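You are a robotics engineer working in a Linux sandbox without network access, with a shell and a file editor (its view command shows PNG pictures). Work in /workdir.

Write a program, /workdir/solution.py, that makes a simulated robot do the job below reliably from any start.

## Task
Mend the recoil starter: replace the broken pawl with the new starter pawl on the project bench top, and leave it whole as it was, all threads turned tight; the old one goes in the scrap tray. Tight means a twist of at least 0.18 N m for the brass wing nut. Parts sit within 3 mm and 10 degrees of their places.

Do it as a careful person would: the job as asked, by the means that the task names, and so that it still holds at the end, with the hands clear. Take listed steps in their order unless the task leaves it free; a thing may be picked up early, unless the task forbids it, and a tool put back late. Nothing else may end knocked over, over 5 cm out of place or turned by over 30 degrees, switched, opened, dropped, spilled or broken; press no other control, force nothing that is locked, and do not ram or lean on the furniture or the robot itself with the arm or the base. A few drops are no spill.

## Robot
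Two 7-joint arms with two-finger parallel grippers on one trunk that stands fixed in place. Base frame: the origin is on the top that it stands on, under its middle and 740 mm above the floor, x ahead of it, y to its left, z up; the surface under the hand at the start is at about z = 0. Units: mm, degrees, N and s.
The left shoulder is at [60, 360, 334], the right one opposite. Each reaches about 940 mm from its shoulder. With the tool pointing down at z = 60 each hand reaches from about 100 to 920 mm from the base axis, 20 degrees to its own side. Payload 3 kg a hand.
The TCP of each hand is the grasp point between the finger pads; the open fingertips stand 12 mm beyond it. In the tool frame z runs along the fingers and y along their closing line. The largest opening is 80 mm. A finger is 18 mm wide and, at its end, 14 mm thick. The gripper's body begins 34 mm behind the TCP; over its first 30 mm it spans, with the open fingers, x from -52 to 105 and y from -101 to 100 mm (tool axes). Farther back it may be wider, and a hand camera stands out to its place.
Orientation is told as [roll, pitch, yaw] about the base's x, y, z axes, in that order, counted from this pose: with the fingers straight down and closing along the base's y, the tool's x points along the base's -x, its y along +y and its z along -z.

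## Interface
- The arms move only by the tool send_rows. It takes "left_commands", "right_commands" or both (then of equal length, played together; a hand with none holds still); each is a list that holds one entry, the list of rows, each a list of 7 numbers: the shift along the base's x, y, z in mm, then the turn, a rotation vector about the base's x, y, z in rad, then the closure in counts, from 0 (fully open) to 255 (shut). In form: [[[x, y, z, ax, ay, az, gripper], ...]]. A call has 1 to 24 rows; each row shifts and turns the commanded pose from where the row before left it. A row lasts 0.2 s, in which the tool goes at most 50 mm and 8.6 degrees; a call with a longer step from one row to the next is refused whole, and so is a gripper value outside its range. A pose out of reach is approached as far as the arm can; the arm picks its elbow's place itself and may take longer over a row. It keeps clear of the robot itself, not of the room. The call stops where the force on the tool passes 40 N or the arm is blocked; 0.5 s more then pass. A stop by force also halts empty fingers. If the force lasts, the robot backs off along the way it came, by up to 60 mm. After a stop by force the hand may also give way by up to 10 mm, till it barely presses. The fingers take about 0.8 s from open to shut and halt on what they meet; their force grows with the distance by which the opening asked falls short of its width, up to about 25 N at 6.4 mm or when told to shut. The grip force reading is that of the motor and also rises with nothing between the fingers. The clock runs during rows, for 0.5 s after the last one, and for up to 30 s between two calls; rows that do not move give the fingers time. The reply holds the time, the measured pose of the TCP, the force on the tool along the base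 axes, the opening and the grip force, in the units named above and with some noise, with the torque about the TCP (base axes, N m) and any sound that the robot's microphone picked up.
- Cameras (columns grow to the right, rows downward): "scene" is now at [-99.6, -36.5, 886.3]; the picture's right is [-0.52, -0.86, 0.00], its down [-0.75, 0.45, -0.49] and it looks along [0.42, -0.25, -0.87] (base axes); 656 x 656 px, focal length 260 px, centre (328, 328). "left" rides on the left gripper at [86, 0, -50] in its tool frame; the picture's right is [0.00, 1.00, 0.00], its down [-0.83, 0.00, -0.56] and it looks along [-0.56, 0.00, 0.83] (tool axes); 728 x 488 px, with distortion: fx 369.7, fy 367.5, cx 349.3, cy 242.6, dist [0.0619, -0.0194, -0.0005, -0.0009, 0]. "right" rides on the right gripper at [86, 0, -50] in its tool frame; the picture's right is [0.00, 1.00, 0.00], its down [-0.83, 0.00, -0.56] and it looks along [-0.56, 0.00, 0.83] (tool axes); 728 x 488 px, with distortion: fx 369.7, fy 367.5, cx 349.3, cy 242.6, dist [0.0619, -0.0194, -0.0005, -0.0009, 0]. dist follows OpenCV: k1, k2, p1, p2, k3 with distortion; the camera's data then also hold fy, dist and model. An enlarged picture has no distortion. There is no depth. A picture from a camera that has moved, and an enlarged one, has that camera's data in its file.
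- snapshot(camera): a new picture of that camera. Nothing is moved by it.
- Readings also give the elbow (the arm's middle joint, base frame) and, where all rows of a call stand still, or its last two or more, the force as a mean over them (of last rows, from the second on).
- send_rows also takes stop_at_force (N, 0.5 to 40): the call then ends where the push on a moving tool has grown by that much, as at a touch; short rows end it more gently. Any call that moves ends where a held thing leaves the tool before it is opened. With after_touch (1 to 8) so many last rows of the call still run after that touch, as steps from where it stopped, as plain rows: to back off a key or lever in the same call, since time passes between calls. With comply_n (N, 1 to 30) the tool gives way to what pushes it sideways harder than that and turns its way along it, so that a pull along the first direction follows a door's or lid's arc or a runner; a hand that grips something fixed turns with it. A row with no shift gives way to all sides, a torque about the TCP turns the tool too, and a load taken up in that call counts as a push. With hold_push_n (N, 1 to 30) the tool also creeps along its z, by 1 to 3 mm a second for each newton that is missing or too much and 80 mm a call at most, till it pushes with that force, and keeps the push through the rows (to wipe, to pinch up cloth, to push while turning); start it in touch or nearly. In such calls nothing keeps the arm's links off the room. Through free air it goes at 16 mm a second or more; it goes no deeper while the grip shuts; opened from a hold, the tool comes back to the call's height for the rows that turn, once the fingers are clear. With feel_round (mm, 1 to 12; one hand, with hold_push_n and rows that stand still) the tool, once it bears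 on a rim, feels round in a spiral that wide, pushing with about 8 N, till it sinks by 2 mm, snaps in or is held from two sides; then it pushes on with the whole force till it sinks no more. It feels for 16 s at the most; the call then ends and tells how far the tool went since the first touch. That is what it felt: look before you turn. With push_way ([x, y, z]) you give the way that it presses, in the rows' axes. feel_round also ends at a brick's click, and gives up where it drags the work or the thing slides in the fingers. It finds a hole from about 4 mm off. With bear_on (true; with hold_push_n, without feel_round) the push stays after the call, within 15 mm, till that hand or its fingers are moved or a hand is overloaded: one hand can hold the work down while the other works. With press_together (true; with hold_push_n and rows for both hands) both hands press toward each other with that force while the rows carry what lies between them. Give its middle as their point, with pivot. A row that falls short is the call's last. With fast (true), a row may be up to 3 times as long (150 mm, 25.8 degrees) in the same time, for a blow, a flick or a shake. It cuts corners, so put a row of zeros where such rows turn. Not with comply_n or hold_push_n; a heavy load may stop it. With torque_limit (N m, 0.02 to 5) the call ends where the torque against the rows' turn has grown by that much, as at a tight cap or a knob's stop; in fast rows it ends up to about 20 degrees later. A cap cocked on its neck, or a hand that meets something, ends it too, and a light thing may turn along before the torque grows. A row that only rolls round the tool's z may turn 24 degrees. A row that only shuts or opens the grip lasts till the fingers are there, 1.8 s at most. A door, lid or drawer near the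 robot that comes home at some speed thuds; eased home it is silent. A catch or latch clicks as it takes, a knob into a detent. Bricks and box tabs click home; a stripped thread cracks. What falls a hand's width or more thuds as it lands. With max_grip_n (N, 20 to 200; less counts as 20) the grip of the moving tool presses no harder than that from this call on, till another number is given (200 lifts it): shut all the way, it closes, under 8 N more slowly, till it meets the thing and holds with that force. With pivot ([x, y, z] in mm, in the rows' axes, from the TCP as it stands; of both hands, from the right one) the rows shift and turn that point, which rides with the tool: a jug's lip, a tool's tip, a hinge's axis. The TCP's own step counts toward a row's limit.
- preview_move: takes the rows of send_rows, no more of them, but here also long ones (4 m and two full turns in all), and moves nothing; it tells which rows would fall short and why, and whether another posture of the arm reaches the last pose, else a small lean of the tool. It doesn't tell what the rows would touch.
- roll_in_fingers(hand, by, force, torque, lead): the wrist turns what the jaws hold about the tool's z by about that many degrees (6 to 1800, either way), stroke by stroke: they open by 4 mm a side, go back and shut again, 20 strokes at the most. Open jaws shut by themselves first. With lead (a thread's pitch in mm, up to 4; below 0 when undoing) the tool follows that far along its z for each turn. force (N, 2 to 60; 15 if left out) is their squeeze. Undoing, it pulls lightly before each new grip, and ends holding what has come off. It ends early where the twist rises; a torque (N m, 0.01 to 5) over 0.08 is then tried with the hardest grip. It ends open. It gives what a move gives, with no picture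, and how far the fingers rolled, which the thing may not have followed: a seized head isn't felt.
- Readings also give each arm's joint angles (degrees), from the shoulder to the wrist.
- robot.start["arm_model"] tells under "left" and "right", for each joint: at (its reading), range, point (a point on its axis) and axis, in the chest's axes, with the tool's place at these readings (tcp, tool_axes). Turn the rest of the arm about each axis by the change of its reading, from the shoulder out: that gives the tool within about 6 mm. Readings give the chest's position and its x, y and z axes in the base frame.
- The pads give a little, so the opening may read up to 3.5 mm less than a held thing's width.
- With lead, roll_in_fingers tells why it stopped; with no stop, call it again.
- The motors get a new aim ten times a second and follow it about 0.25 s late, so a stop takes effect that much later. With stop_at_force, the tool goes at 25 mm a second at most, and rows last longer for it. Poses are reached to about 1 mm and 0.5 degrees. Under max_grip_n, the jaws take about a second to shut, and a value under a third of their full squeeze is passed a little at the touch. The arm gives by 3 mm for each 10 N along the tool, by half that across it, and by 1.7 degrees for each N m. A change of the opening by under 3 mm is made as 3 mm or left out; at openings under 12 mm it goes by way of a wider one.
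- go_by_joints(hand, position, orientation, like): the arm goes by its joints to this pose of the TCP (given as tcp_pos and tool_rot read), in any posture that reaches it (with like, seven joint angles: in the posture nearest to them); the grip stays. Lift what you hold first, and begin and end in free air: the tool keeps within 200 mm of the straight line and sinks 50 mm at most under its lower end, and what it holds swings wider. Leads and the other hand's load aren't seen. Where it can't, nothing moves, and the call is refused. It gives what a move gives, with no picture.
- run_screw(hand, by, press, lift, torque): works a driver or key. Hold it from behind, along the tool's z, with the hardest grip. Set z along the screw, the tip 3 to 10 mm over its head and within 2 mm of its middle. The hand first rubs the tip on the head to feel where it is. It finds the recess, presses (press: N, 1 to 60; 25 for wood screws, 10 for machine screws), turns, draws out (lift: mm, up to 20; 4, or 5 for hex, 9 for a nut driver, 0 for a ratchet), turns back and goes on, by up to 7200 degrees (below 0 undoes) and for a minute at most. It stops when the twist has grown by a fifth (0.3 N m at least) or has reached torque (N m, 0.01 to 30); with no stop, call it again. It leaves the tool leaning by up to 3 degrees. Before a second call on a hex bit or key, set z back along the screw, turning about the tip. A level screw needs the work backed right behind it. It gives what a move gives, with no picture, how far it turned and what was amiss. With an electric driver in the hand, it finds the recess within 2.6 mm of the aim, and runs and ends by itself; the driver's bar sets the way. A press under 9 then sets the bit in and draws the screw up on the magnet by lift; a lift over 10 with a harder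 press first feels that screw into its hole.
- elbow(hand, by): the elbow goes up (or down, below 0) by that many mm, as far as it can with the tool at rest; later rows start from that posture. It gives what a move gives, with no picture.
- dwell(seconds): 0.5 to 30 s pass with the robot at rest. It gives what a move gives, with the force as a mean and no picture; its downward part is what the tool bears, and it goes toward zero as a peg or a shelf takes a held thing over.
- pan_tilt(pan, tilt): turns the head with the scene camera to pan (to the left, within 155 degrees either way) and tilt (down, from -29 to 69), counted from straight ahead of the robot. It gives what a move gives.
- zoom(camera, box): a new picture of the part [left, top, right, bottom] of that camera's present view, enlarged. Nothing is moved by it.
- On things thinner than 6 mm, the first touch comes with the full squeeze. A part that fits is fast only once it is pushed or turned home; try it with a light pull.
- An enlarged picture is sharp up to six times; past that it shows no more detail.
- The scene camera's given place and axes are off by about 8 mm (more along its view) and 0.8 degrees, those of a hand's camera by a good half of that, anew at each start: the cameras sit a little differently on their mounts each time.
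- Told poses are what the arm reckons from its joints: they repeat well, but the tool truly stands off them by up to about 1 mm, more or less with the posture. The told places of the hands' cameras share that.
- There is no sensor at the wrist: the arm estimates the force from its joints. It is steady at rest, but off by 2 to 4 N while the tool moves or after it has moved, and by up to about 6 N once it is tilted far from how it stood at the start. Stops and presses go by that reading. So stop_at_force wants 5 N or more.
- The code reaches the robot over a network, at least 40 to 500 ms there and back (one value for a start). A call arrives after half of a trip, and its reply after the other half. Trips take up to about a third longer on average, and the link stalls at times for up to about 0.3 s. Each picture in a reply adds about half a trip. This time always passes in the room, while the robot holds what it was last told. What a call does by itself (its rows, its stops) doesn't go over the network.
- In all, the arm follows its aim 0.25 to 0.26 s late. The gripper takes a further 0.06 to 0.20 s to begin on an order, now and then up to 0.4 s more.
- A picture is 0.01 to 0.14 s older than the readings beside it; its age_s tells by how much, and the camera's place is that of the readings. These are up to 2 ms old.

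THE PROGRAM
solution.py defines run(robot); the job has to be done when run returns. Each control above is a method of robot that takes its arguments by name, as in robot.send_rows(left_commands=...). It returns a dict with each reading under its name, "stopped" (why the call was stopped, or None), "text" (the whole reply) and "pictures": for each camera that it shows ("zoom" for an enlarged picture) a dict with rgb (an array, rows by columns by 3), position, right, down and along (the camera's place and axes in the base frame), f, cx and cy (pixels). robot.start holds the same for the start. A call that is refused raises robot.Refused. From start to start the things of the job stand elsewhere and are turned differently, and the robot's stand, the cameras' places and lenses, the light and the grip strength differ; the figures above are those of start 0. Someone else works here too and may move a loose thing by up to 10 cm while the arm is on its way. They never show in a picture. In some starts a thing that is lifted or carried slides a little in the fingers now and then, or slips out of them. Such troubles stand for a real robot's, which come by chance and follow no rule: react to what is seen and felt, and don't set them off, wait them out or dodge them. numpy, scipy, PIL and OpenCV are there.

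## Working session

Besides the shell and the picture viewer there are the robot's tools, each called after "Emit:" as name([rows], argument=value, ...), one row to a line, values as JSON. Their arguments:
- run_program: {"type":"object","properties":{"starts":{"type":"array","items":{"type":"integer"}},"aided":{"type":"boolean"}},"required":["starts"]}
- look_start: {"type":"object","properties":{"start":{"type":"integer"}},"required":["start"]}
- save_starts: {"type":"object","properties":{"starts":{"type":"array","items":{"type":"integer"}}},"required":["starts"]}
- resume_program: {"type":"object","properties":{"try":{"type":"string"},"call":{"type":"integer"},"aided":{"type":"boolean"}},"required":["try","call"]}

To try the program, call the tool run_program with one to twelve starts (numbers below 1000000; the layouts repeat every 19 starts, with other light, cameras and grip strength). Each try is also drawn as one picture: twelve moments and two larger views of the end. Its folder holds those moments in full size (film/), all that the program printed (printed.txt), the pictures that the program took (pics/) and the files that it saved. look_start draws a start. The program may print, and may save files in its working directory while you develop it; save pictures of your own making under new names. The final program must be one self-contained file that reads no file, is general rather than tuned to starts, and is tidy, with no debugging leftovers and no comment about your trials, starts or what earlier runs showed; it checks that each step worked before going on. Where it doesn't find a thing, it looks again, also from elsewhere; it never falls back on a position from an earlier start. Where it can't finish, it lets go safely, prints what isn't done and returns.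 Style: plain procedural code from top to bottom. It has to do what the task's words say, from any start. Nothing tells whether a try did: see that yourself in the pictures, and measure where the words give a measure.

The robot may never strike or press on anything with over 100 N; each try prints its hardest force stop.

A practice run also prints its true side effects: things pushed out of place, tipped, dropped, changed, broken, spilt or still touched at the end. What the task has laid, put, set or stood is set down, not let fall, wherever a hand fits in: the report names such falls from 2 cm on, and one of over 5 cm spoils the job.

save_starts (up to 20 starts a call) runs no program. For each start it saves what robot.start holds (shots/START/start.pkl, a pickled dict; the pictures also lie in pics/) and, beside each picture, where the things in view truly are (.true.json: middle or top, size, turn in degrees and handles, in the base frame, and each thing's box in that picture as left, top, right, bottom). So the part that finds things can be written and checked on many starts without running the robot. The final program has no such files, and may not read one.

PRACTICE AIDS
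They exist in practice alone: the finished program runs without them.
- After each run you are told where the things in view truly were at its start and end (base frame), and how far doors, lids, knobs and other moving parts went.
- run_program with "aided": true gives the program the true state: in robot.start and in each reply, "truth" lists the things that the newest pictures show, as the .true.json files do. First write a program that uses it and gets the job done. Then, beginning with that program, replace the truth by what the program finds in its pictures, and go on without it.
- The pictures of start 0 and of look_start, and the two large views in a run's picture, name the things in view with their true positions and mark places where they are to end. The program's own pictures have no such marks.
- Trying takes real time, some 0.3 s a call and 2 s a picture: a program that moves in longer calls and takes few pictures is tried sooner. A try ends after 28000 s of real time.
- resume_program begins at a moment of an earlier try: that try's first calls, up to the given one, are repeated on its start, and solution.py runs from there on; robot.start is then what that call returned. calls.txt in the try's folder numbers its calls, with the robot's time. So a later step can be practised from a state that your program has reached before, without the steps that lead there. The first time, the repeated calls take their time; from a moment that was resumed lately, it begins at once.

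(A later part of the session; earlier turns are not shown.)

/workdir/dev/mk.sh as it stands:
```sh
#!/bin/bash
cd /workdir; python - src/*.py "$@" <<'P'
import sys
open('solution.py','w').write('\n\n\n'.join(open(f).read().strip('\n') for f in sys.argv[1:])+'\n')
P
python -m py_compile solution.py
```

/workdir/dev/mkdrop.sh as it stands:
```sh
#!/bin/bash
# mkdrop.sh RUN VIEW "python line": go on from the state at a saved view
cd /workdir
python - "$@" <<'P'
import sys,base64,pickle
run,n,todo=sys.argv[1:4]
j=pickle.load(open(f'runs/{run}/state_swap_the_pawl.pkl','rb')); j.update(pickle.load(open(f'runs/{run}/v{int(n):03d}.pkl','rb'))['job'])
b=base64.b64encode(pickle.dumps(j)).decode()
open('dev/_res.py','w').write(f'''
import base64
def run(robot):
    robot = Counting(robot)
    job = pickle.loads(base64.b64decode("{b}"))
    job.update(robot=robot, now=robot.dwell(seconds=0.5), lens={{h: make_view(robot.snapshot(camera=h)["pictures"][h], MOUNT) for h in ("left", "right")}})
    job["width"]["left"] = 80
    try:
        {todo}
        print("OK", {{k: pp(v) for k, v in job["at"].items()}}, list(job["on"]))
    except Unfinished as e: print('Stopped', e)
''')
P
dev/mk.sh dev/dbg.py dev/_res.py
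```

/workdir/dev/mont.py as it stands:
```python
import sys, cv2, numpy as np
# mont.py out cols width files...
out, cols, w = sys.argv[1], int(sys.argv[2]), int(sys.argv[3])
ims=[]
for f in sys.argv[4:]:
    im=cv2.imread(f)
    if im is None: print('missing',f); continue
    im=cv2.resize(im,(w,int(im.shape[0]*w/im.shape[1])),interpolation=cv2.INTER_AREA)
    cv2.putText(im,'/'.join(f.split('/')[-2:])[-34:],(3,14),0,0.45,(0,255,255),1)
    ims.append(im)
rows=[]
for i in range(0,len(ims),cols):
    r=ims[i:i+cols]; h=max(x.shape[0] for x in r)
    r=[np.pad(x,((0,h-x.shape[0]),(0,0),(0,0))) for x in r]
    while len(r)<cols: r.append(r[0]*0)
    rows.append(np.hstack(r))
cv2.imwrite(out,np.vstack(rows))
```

```bash
cd /workdir && grep -E "TRUTH|seek|match_both|close_on|choose_grasp" runs/053_start3/log.txt | sed -E 's/^ +//' | cut -c1-150 | head -40; dev/mkdrop.sh 050_start8 51 'seek(job,"left","new pawl"); put_on(job,"new pawl",SEATS[0]); keep_seated(job,"sound pawl")'
```

```text
> seek left broken pawl
TRUTH recoil starter [298.0, -308.0, 44.0] -70.0 0
TRUTH starter pawl [280.0, -258.0, 55.0] 111.0 0
TRUTH guide plate [220.0, -41.0, 6.0] -69.0 0
TRUTH starter pawl [146.0, -118.0, 18.0] -43.0 0
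TRUTH brass wing nut [280.0, -101.0, 9.0] 102.0 0
TRUTH broken pawl [352.0, -317.0, 53.0] -22.0 49
TRUTH parts board [142.0, -123.0, 6.0] -43.0 0
TRUTH scrap tray [516.0, -455.0, 15.0] -41.0 0
TRUTH leaflet [694.0, -171.0, 133.0] -40.0 0
< match_both ['v4', 'v6'] broken pawl = [0.48 (353.6 -310.2 54.1|158.6 t124.8)]
< match_both ['v3', 'v7'] broken pawl = [0.22 (259.1 -210.0 64.4|-65.9 t153.0)]
< match_both ['v3', 'v11'] broken pawl = [0.24 (263.8 -212.9 53.0|114.4 t27.3)]
< match_both ['v4', 'v12'] broken pawl = [0.86 (357.8 -314.8 50.1|-22.0 t50.5)]
< seek  = None (357.8 -314.8 50.1|-22.0 t50.5)
< choose_grasp left broken pawl [] = [(353.0 -315.3 62.7|-114.7 t0.0) 26.65 15.65] 
< choose_grasp left broken pawl [] = [(353.5 -315.3 62.6|-114.0 t0.0) 26.65 15.65] 
> close_on left broken pawl (358.3 -314.8 49.9|-21.3 t50.5) [(353.5 -315.3 62.6|-114.0 t0.0) 26.65 15.65]
TRUTH broken pawl [353.0, -317.0, 54.0] -21.0 56
< close_on  = True 
TRUTH broken pawl [353.0, -317.0, 67.0] -21.0 56
TRUTH broken pawl [280.0, 9.0, 20.0] 8.0 56
TRUTH broken pawl [280.0, 9.0, 8.0] 8.0 56
TRUTH broken pawl [278.0, 8.0, 5.0] 94.0 90
> seek left broken pawl
< match_both ['v15', 'v17'] broken pawl = [0.81 (282.9 13.2 5.9|90.8 t89.9)]
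< seek  = None (282.9 13.2 5.9|90.8 t89.9)
```

Emit:
resume_program(try="050_start8", call=214, aided=true)

```text
start 8: the program ran to its end; ended at 943 s after 157 calls; force stops 0; side effects: none; picture: runs/054_start8/film.png
truly, at the start (base frame, mm): recoil starter middle [383.0, -215.0, 44.0], turned -28.0 degrees; starter pawl middle [336.0, -190.0, 55.0], turned 152.0 degrees; guide plate middle [363.0, -205.0, 68.0], turned -28.0 degrees; starter pawl middle [174.0, -113.0, 18.0], turned -36.0 degrees; brass wing nut middle [363.0, -205.0, 83.0], turned -28.0 degrees; broken pawl middle [389.0, -223.0, 55.0], turned -28.0 degrees; scrap tray inside top [492.0, -447.0, 4.0], turned -35.0 degrees; scrap tray middle [492.0, -447.0, 15.0], turned -35.0 degrees; leaflet middle [636.0, -121.0, 133.0], turned -42.0 degrees; parts board middle [171.0, -118.0, 6.0], turned -36.0 degrees
truly, at the end (base frame, mm): recoil starter middle [382.0, -215.0, 44.0], turned -28.0 degrees; starter pawl middle [336.0, -190.0, 55.0], turned 152.0 degrees; guide plate middle [280.0, 48.0, 6.0], turned 89.0 degrees; starter pawl middle [391.0, -219.0, 55.0], turned -29.0 degrees; brass wing nut middle [270.0, -51.0, 9.0], turned -85.0 degrees; scrap tray inside top [492.0, -447.0, 4.0], turned -35.0 degrees; parts board middle [171.0, -118.0, 6.0], turned -36.0 degrees; leaflet middle [636.0, -121.0, 133.0], turned -42.0 degrees; scrap tray middle [492.0, -447.0, 15.0], turned -35.0 degrees
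OK {'wing nut': '(270.2 -50.2 0.8|-84.9 t1.6)', 'guide plate': '(279.4 48.2 -0.6|103.8 t0.6)', 'broken pawl': '(215.3 -10.0 -0.1|-85.6 t0.2)'} ['new pawl', 'sound pawl']
```

```bash
cd /workdir && dev/mk.sh && cmp solution.py /tmp/solution_052.py && cmp solution.py runs/052_start76/solution.py && echo identical; grep -n "#" solution.py | grep -v -- "-----" | cut -c1-150
```

```text
identical
56:# A shape is a list of pieces. A piece has points along its edges with their
57:# directions, and, if it is a convex solid, the planes that bound it.
163:# The starter's origin is on the bench under its stud, with x toward the pull handle.
164:# A part's origin is in the middle of its underside; a pawl's y runs from its eye to its tip.
209:# grasp: the hand's pose on the part; across: the part's width there; opening: the jaws' on the way to it;
210:# period: the turn after which it looks the same (0: any); lift: how far it rises to clear its pin or stud;
211:# rests: the ways in which it can lie, as rotation vectors; finer: shapes that fit it better from very near.
373:LOOSELY = (3, 3, 2, 8, 6, 6), (2.5, 1.5, 1.5, 1, 0.6, 0.6)  # spread and reaches for a part that may lean
476:MOUNT = pose_at(-86, 0, 50, 90, (145.77, 0, 0))  # a camera's nominal pose on its hand
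531:# A hand's pose is that of its TCP, with z up and the camera behind (at -x) while the fingers point down.
536:ELBOW_ROOM = 340.0  # with its wrist much nearer to its shoulder than this, an arm folds up
537:CROSSING = np.array([325.0, -175.0])  # the right hand changes sides here, well short of the leaflet
716:LIKELY, SURE, CERTAIN = 0.4, 0.55, 0.7  # grades of agreement between a shape and a picture
717:BENCH_MIDDLE = pose_at(230, -100, 12)  # the search for the new pawl spreads out from here
1041:# A grasp is the hand's pose, the opening on the way there, and the width at which the jaws meet the part.
1377:TIGHT = 0.42  # N m: well over the twist that is asked for, as the arm reads it only roughly
```

Emit:
run_program(starts=[86,87,88,89,90,91,92])

```text
start 86: the program ran to its end; ended at 815 s after 380 calls; force stops 0; side effects: none; picture: runs/055_start86/film.png
truly, at the start (base frame, mm): recoil starter middle [279.0, -302.0, 44.0], turned -64.0 degrees; guide plate middle [269.0, -282.0, 68.0], turned -64.0 degrees; scrap tray inside top [501.0, -435.0, 4.0], turned -33.0 degrees; leaflet middle [652.0, -148.0, 133.0], turned -37.0 degrees; scrap tray middle [501.0, -435.0, 15.0], turned -33.0 degrees
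truly, at the end (base frame, mm): recoil starter middle [279.0, -302.0, 44.0], turned -64.0 degrees; starter pawl middle [256.0, -254.0, 55.0], turned 116.0 degrees; guide plate middle [269.0, -282.0, 68.0], turned -64.0 degrees; brass wing nut middle [269.0, -282.0, 83.0], turned -60.0 degrees; broken pawl middle [499.0, -436.0, 10.0], turned -90.0 degrees; scrap tray inside top [501.0, -435.0, 4.0], turned -33.0 degrees; scrap tray middle [501.0, -435.0, 15.0], turned -33.0 degrees; leaflet middle [652.0, -148.0, 133.0], turned -37.0 degrees
The wing nut is tight, at about 0.46 N m.
Done: the new pawl is in, the starter is closed and the broken pawl lies in the scrap tray.

start 87: the program ran to its end; ended at 708 s after 372 calls; force stops 0; side effects: none; picture: runs/055_start87/film.png
truly, at the start (base frame, mm): recoil starter middle [420.0, -196.0, 44.0], turned -51.0 degrees; guide plate middle [406.0, -179.0, 68.0], turned -51.0 degrees; starter pawl middle [148.0, -121.0, 18.0], turned -51.0 degrees; broken pawl middle [422.0, -205.0, 55.0], turned -51.0 degrees; scrap tray inside top [506.0, -456.0, 4.0], turned -70.0 degrees; leaflet middle [636.0, -113.0, 133.0], turned -45.0 degrees; scrap tray middle [506.0, -456.0, 15.0], turned -70.0 degrees
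truly, at the end (base frame, mm): recoil starter middle [419.0, -195.0, 44.0], turned -51.0 degrees; starter pawl middle [386.0, -154.0, 55.0], turned 129.0 degrees; guide plate middle [406.0, -178.0, 68.0], turned -51.0 degrees; brass wing nut middle [405.0, -178.0, 83.0], turned 136.0 degrees; broken pawl middle [505.0, -455.0, 10.0], turned -91.0 degrees; scrap tray inside top [506.0, -456.0, 4.0], turned -70.0 degrees; scrap tray middle [506.0, -456.0, 15.0], turned -70.0 degrees; leaflet middle [636.0, -113.0, 133.0], turned -45.0 degrees
The wing nut is tight, at about 0.38 N m.
Done: the new pawl is in, the starter is closed and the broken pawl lies in the scrap tray.

start 88: the program ran to its end; ended at 708 s after 385 calls; force stops 0; side effects: none; picture: runs/055_start88/film.png
truly, at the start (base frame, mm): recoil starter middle [367.0, -232.0, 44.0], turned -48.0 degrees; starter pawl middle [332.0, -192.0, 55.0], turned 132.0 degrees; guide plate middle [353.0, -215.0, 68.0], turned -48.0 degrees; starter pawl middle [141.0, -123.0, 18.0], turned -61.0 degrees; brass wing nut middle [353.0, -215.0, 83.0], turned -48.0 degrees; scrap tray inside top [496.0, -465.0, 4.0], turned -28.0 degrees; scrap tray middle [496.0, -465.0, 15.0], turned -28.0 degrees; leaflet middle [654.0, -137.0, 133.0], turned -38.0 degrees; parts board middle [136.0, -126.0, 6.0], turned -61.0 degrees
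truly, at the end (base frame, mm): recoil starter middle [367.0, -230.0, 44.0], turned -49.0 degrees; starter pawl middle [331.0, -191.0, 55.0], turned 131.0 degrees; guide plate middle [352.0, -215.0, 68.0], turned -45.0 degrees; brass wing nut middle [352.0, -214.0, 83.0], turned 137.0 degrees; broken pawl middle [493.0, -465.0, 10.0], turned -90.0 degrees; scrap tray inside top [496.0, -465.0, 4.0], turned -28.0 degrees; scrap tray middle [496.0, -465.0, 15.0], turned -28.0 degrees; leaflet middle [654.0, -137.0, 133.0], turned -38.0 degrees
The wing nut is tight, at about 0.50 N m.
Done: the new pawl is in, the starter is closed and the broken pawl lies in the scrap tray.

start 89: the program ran to its end; ended at 835 s after 426 calls; force stops 0; side effects: none; picture: runs/055_start89/film.png
truly, at the start (base frame, mm): recoil starter middle [336.0, -270.0, 44.0], turned -67.0 degrees; starter pawl middle [315.0, -221.0, 55.0], turned 113.0 degrees; guide plate middle [327.0, -250.0, 68.0], turned -67.0 degrees; starter pawl middle [162.0, -140.0, 18.0], turned -50.0 degrees; brass wing nut middle [327.0, -250.0, 83.0], turned -67.0 degrees; broken pawl middle [336.0, -280.0, 55.0], turned -67.0 degrees; scrap tray inside top [494.0, -463.0, 4.0], turned -37.0 degrees; leaflet middle [646.0, -165.0, 133.0], turned -54.0 degrees; scrap tray middle [494.0, -463.0, 15.0], turned -37.0 degrees; parts board middle [158.0, -144.0, 6.0], turned -50.0 degrees
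truly, at the end (base frame, mm): recoil starter middle [336.0, -270.0, 44.0], turned -67.0 degrees; starter pawl middle [315.0, -221.0, 55.0], turned 113.0 degrees; guide plate middle [327.0, -250.0, 68.0], turned -71.0 degrees; brass wing nut middle [327.0, -250.0, 83.0], turned -61.0 degrees; broken pawl middle [496.0, -463.0, 15.0], turned 0.0 degrees; scrap tray inside top [494.0, -463.0, 4.0], turned -37.0 degrees; scrap tray middle [494.0, -463.0, 15.0], turned -37.0 degrees; leaflet middle [646.0, -165.0, 133.0], turned -54.0 degrees
The wing nut is tight, at about 0.46 N m.
Done: the new pawl is in, the starter is closed and the broken pawl lies in the scrap tray.

start 90: the program ran to its end; ended at 1199 s after 494 calls; force stops 0; side effects: none; picture: runs/055_start90/film.png
truly, at the start (base frame, mm): recoil starter middle [328.0, -277.0, 44.0], turned -2.0 degrees; starter pawl middle [275.0, -275.0, 55.0], turned 178.0 degrees; guide plate middle [306.0, -276.0, 68.0], turned -2.0 degrees; starter pawl middle [174.0, -99.0, 18.0], turned -42.0 degrees; brass wing nut middle [306.0, -276.0, 83.0], turned -2.0 degrees; scrap tray inside top [500.0, -437.0, 4.0], turned -41.0 degrees; leaflet middle [641.0, -154.0, 133.0], turned -31.0 degrees; scrap tray middle [500.0, -437.0, 15.0], turned -41.0 degrees
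truly, at the end (base frame, mm): recoil starter middle [327.0, -277.0, 44.0], turned -3.0 degrees; starter pawl middle [275.0, -274.0, 55.0], turned 177.0 degrees; guide plate middle [305.0, -275.0, 68.0], turned 14.0 degrees; brass wing nut middle [305.0, -276.0, 83.0], turned 6.0 degrees; broken pawl middle [499.0, -437.0, 9.0], turned -90.0 degrees; scrap tray inside top [500.0, -437.0, 4.0], turned -41.0 degrees; scrap tray middle [500.0, -437.0, 15.0], turned -41.0 degrees; leaflet middle [641.0, -154.0, 133.0], turned -31.0 degrees
The wing nut is tight, at about 0.36 N m.
Done: the new pawl is in, the starter is closed and the broken pawl lies in the scrap tray.

start 91: the program ran to its end; ended at 784 s after 388 calls; force stops 0; side effects: none; picture: runs/055_start91/film.png
truly, at the start (base frame, mm): recoil starter middle [276.0, -317.0, 44.0], turned -62.0 degrees; starter pawl middle [252.0, -270.0, 55.0], turned 118.0 degrees; guide plate middle [266.0, -297.0, 68.0], turned -62.0 degrees; starter pawl middle [184.0, -107.0, 18.0], turned -50.0 degrees; brass wing nut middle [266.0, -297.0, 83.0], turned -62.0 degrees; broken pawl middle [277.0, -326.0, 55.0], turned -62.0 degrees; scrap tray inside top [516.0, -435.0, 4.0], turned -58.0 degrees; leaflet middle [648.0, -140.0, 133.0], turned -35.0 degrees; scrap tray middle [516.0, -435.0, 15.0], turned -58.0 degrees; parts board middle [179.0, -111.0, 6.0], turned -50.0 degrees
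truly, at the end (base frame, mm): recoil starter middle [286.0, -313.0, 44.0], turned -62.0 degrees; starter pawl middle [261.0, -267.0, 55.0], turned 118.0 degrees; guide plate middle [275.0, -295.0, 68.0], turned -61.0 degrees; brass wing nut middle [276.0, -294.0, 83.0], turned -54.0 degrees; broken pawl middle [514.0, -435.0, 10.0], turned -90.0 degrees; scrap tray inside top [516.0, -435.0, 4.0], turned -58.0 degrees; scrap tray middle [516.0, -435.0, 15.0], turned -58.0 degrees; leaflet middle [648.0, -140.0, 133.0], turned -35.0 degrees
The wing nut is tight, at about 0.47 N m.
Done: the new pawl is in, the starter is closed and the broken pawl lies in the scrap tray.

start 92: the program ran to its end; ended at 811 s after 405 calls; force stops 0; side effects: none; picture: runs/055_start92/film.png
truly, at the start (base frame, mm): recoil starter middle [442.0, -257.0, 44.0], turned -36.0 degrees; starter pawl middle [399.0, -226.0, 55.0], turned 144.0 degrees; guide plate middle [424.0, -244.0, 68.0], turned -36.0 degrees; starter pawl middle [195.0, -161.0, 18.0], turned -35.0 degrees; brass wing nut middle [424.0, -244.0, 83.0], turned -36.0 degrees; broken pawl middle [447.0, -265.0, 55.0], turned -36.0 degrees; scrap tray inside top [560.0, -486.0, 4.0], turned -30.0 degrees; leaflet middle [683.0, -167.0, 133.0], turned -49.0 degrees; scrap tray middle [560.0, -486.0, 15.0], turned -30.0 degrees
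truly, at the end (base frame, mm): recoil starter middle [442.0, -257.0, 44.0], turned -36.0 degrees; starter pawl middle [399.0, -226.0, 55.0], turned 144.0 degrees; guide plate middle [424.0, -245.0, 68.0], turned -39.0 degrees; brass wing nut middle [424.0, -244.0, 83.0], turned 148.0 degrees; broken pawl middle [558.0, -487.0, 10.0], turned -90.0 degrees; scrap tray inside top [560.0, -486.0, 4.0], turned -30.0 degrees; scrap tray middle [560.0, -486.0, 15.0], turned -30.0 degrees; leaflet middle [683.0, -167.0, 133.0], turned -49.0 degrees
The wing nut is tight, at about 0.36 N m.
Done: the new pawl is in, the starter is closed and the broken pawl lies in the scrap tray.
```

```bash
cd /workdir && for s in $(seq 86 92); do echo "$s: $(awk '{print $4}' runs/055_start$s/calls.txt | sort | uniq -c | tr -s ' \n' ' ')"; done; python dev/mont.py /tmp/m1.png 8 190 runs/055_start89/pics/*_zoom.png && python dev/mont.py /tmp/m2.png 9 170 runs/055_start90/pics/*_zoom.png
```

```text
86:  5 go_by_joints 10 preview_move 292 send_rows 51 snapshot 22 zoom 
87:  5 go_by_joints 10 preview_move 285 send_rows 50 snapshot 22 zoom 
88:  6 go_by_joints 13 preview_move 289 send_rows 52 snapshot 25 zoom 
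89:  5 go_by_joints 20 preview_move 312 send_rows 57 snapshot 32 zoom 
90:  11 go_by_joints 27 preview_move 352 send_rows 63 snapshot 41 zoom 
91:  4 go_by_joints 10 preview_move 299 send_rows 53 snapshot 22 zoom 
92:  7 go_by_joints 16 preview_move 298 send_rows 55 snapshot 29 zoom 
```

View /tmp/m1.png

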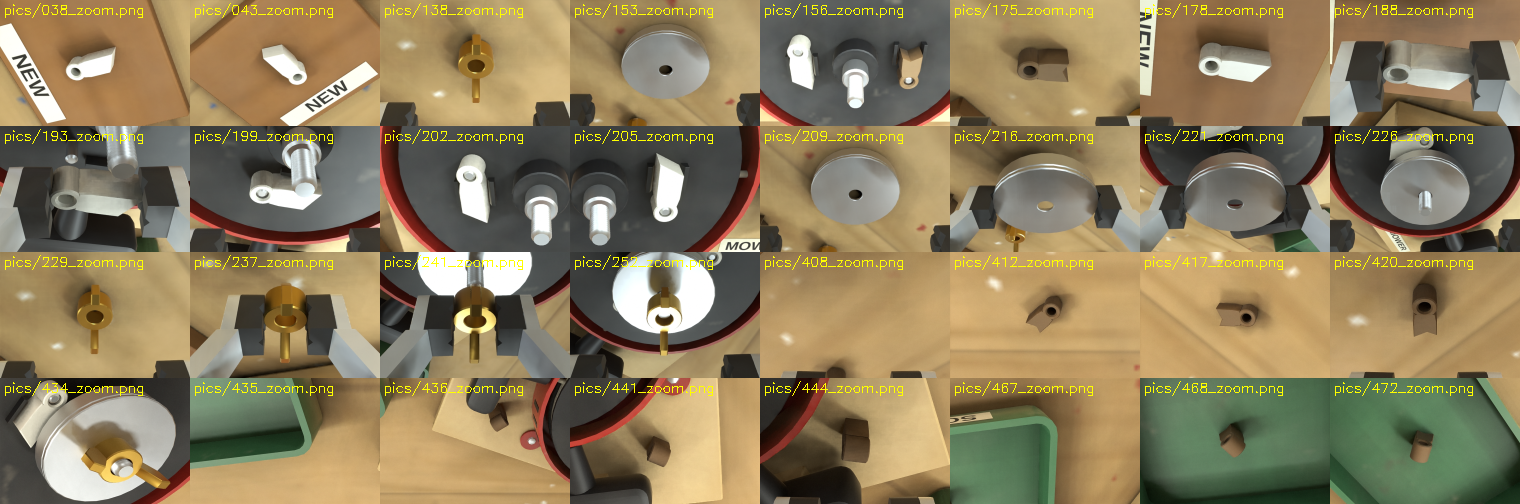

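View /tmp/m2.png

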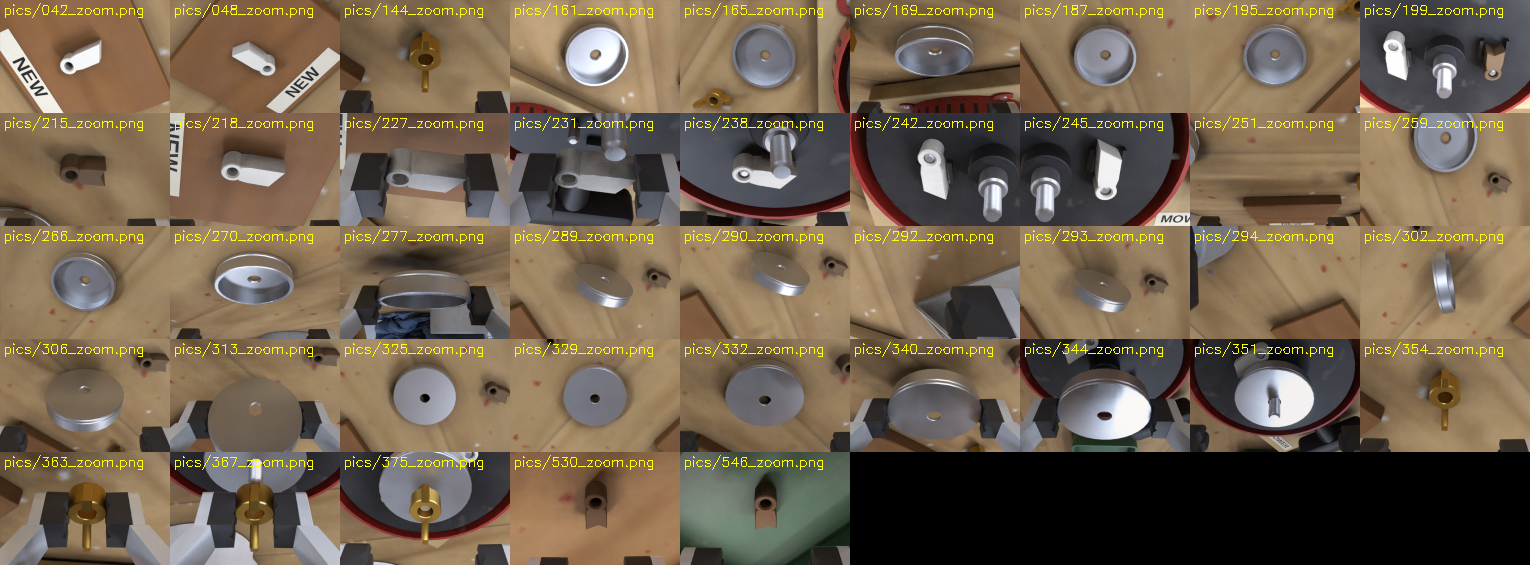

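```bash
cd /workdir && python dev/mont.py /tmp/m1.png 10 150 runs/055_start88/pics/*_zoom.png runs/055_start92/pics/*_zoom.png $(for s in 86 87 91; do ls runs/055_start$s/pics/*_zoom.png | tail -11 | head -1; done); cmp solution.py runs/055_start92/solution.py && echo identical
```

```text
identical
```

View /tmp/m1.png

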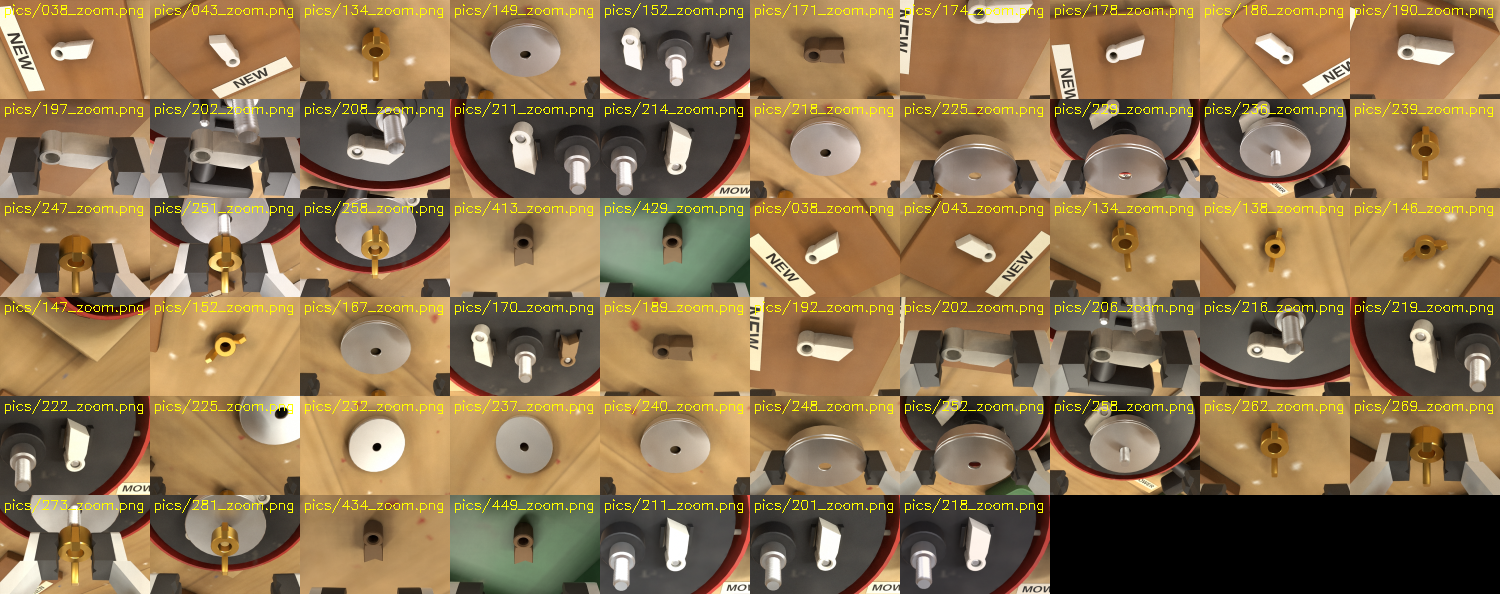

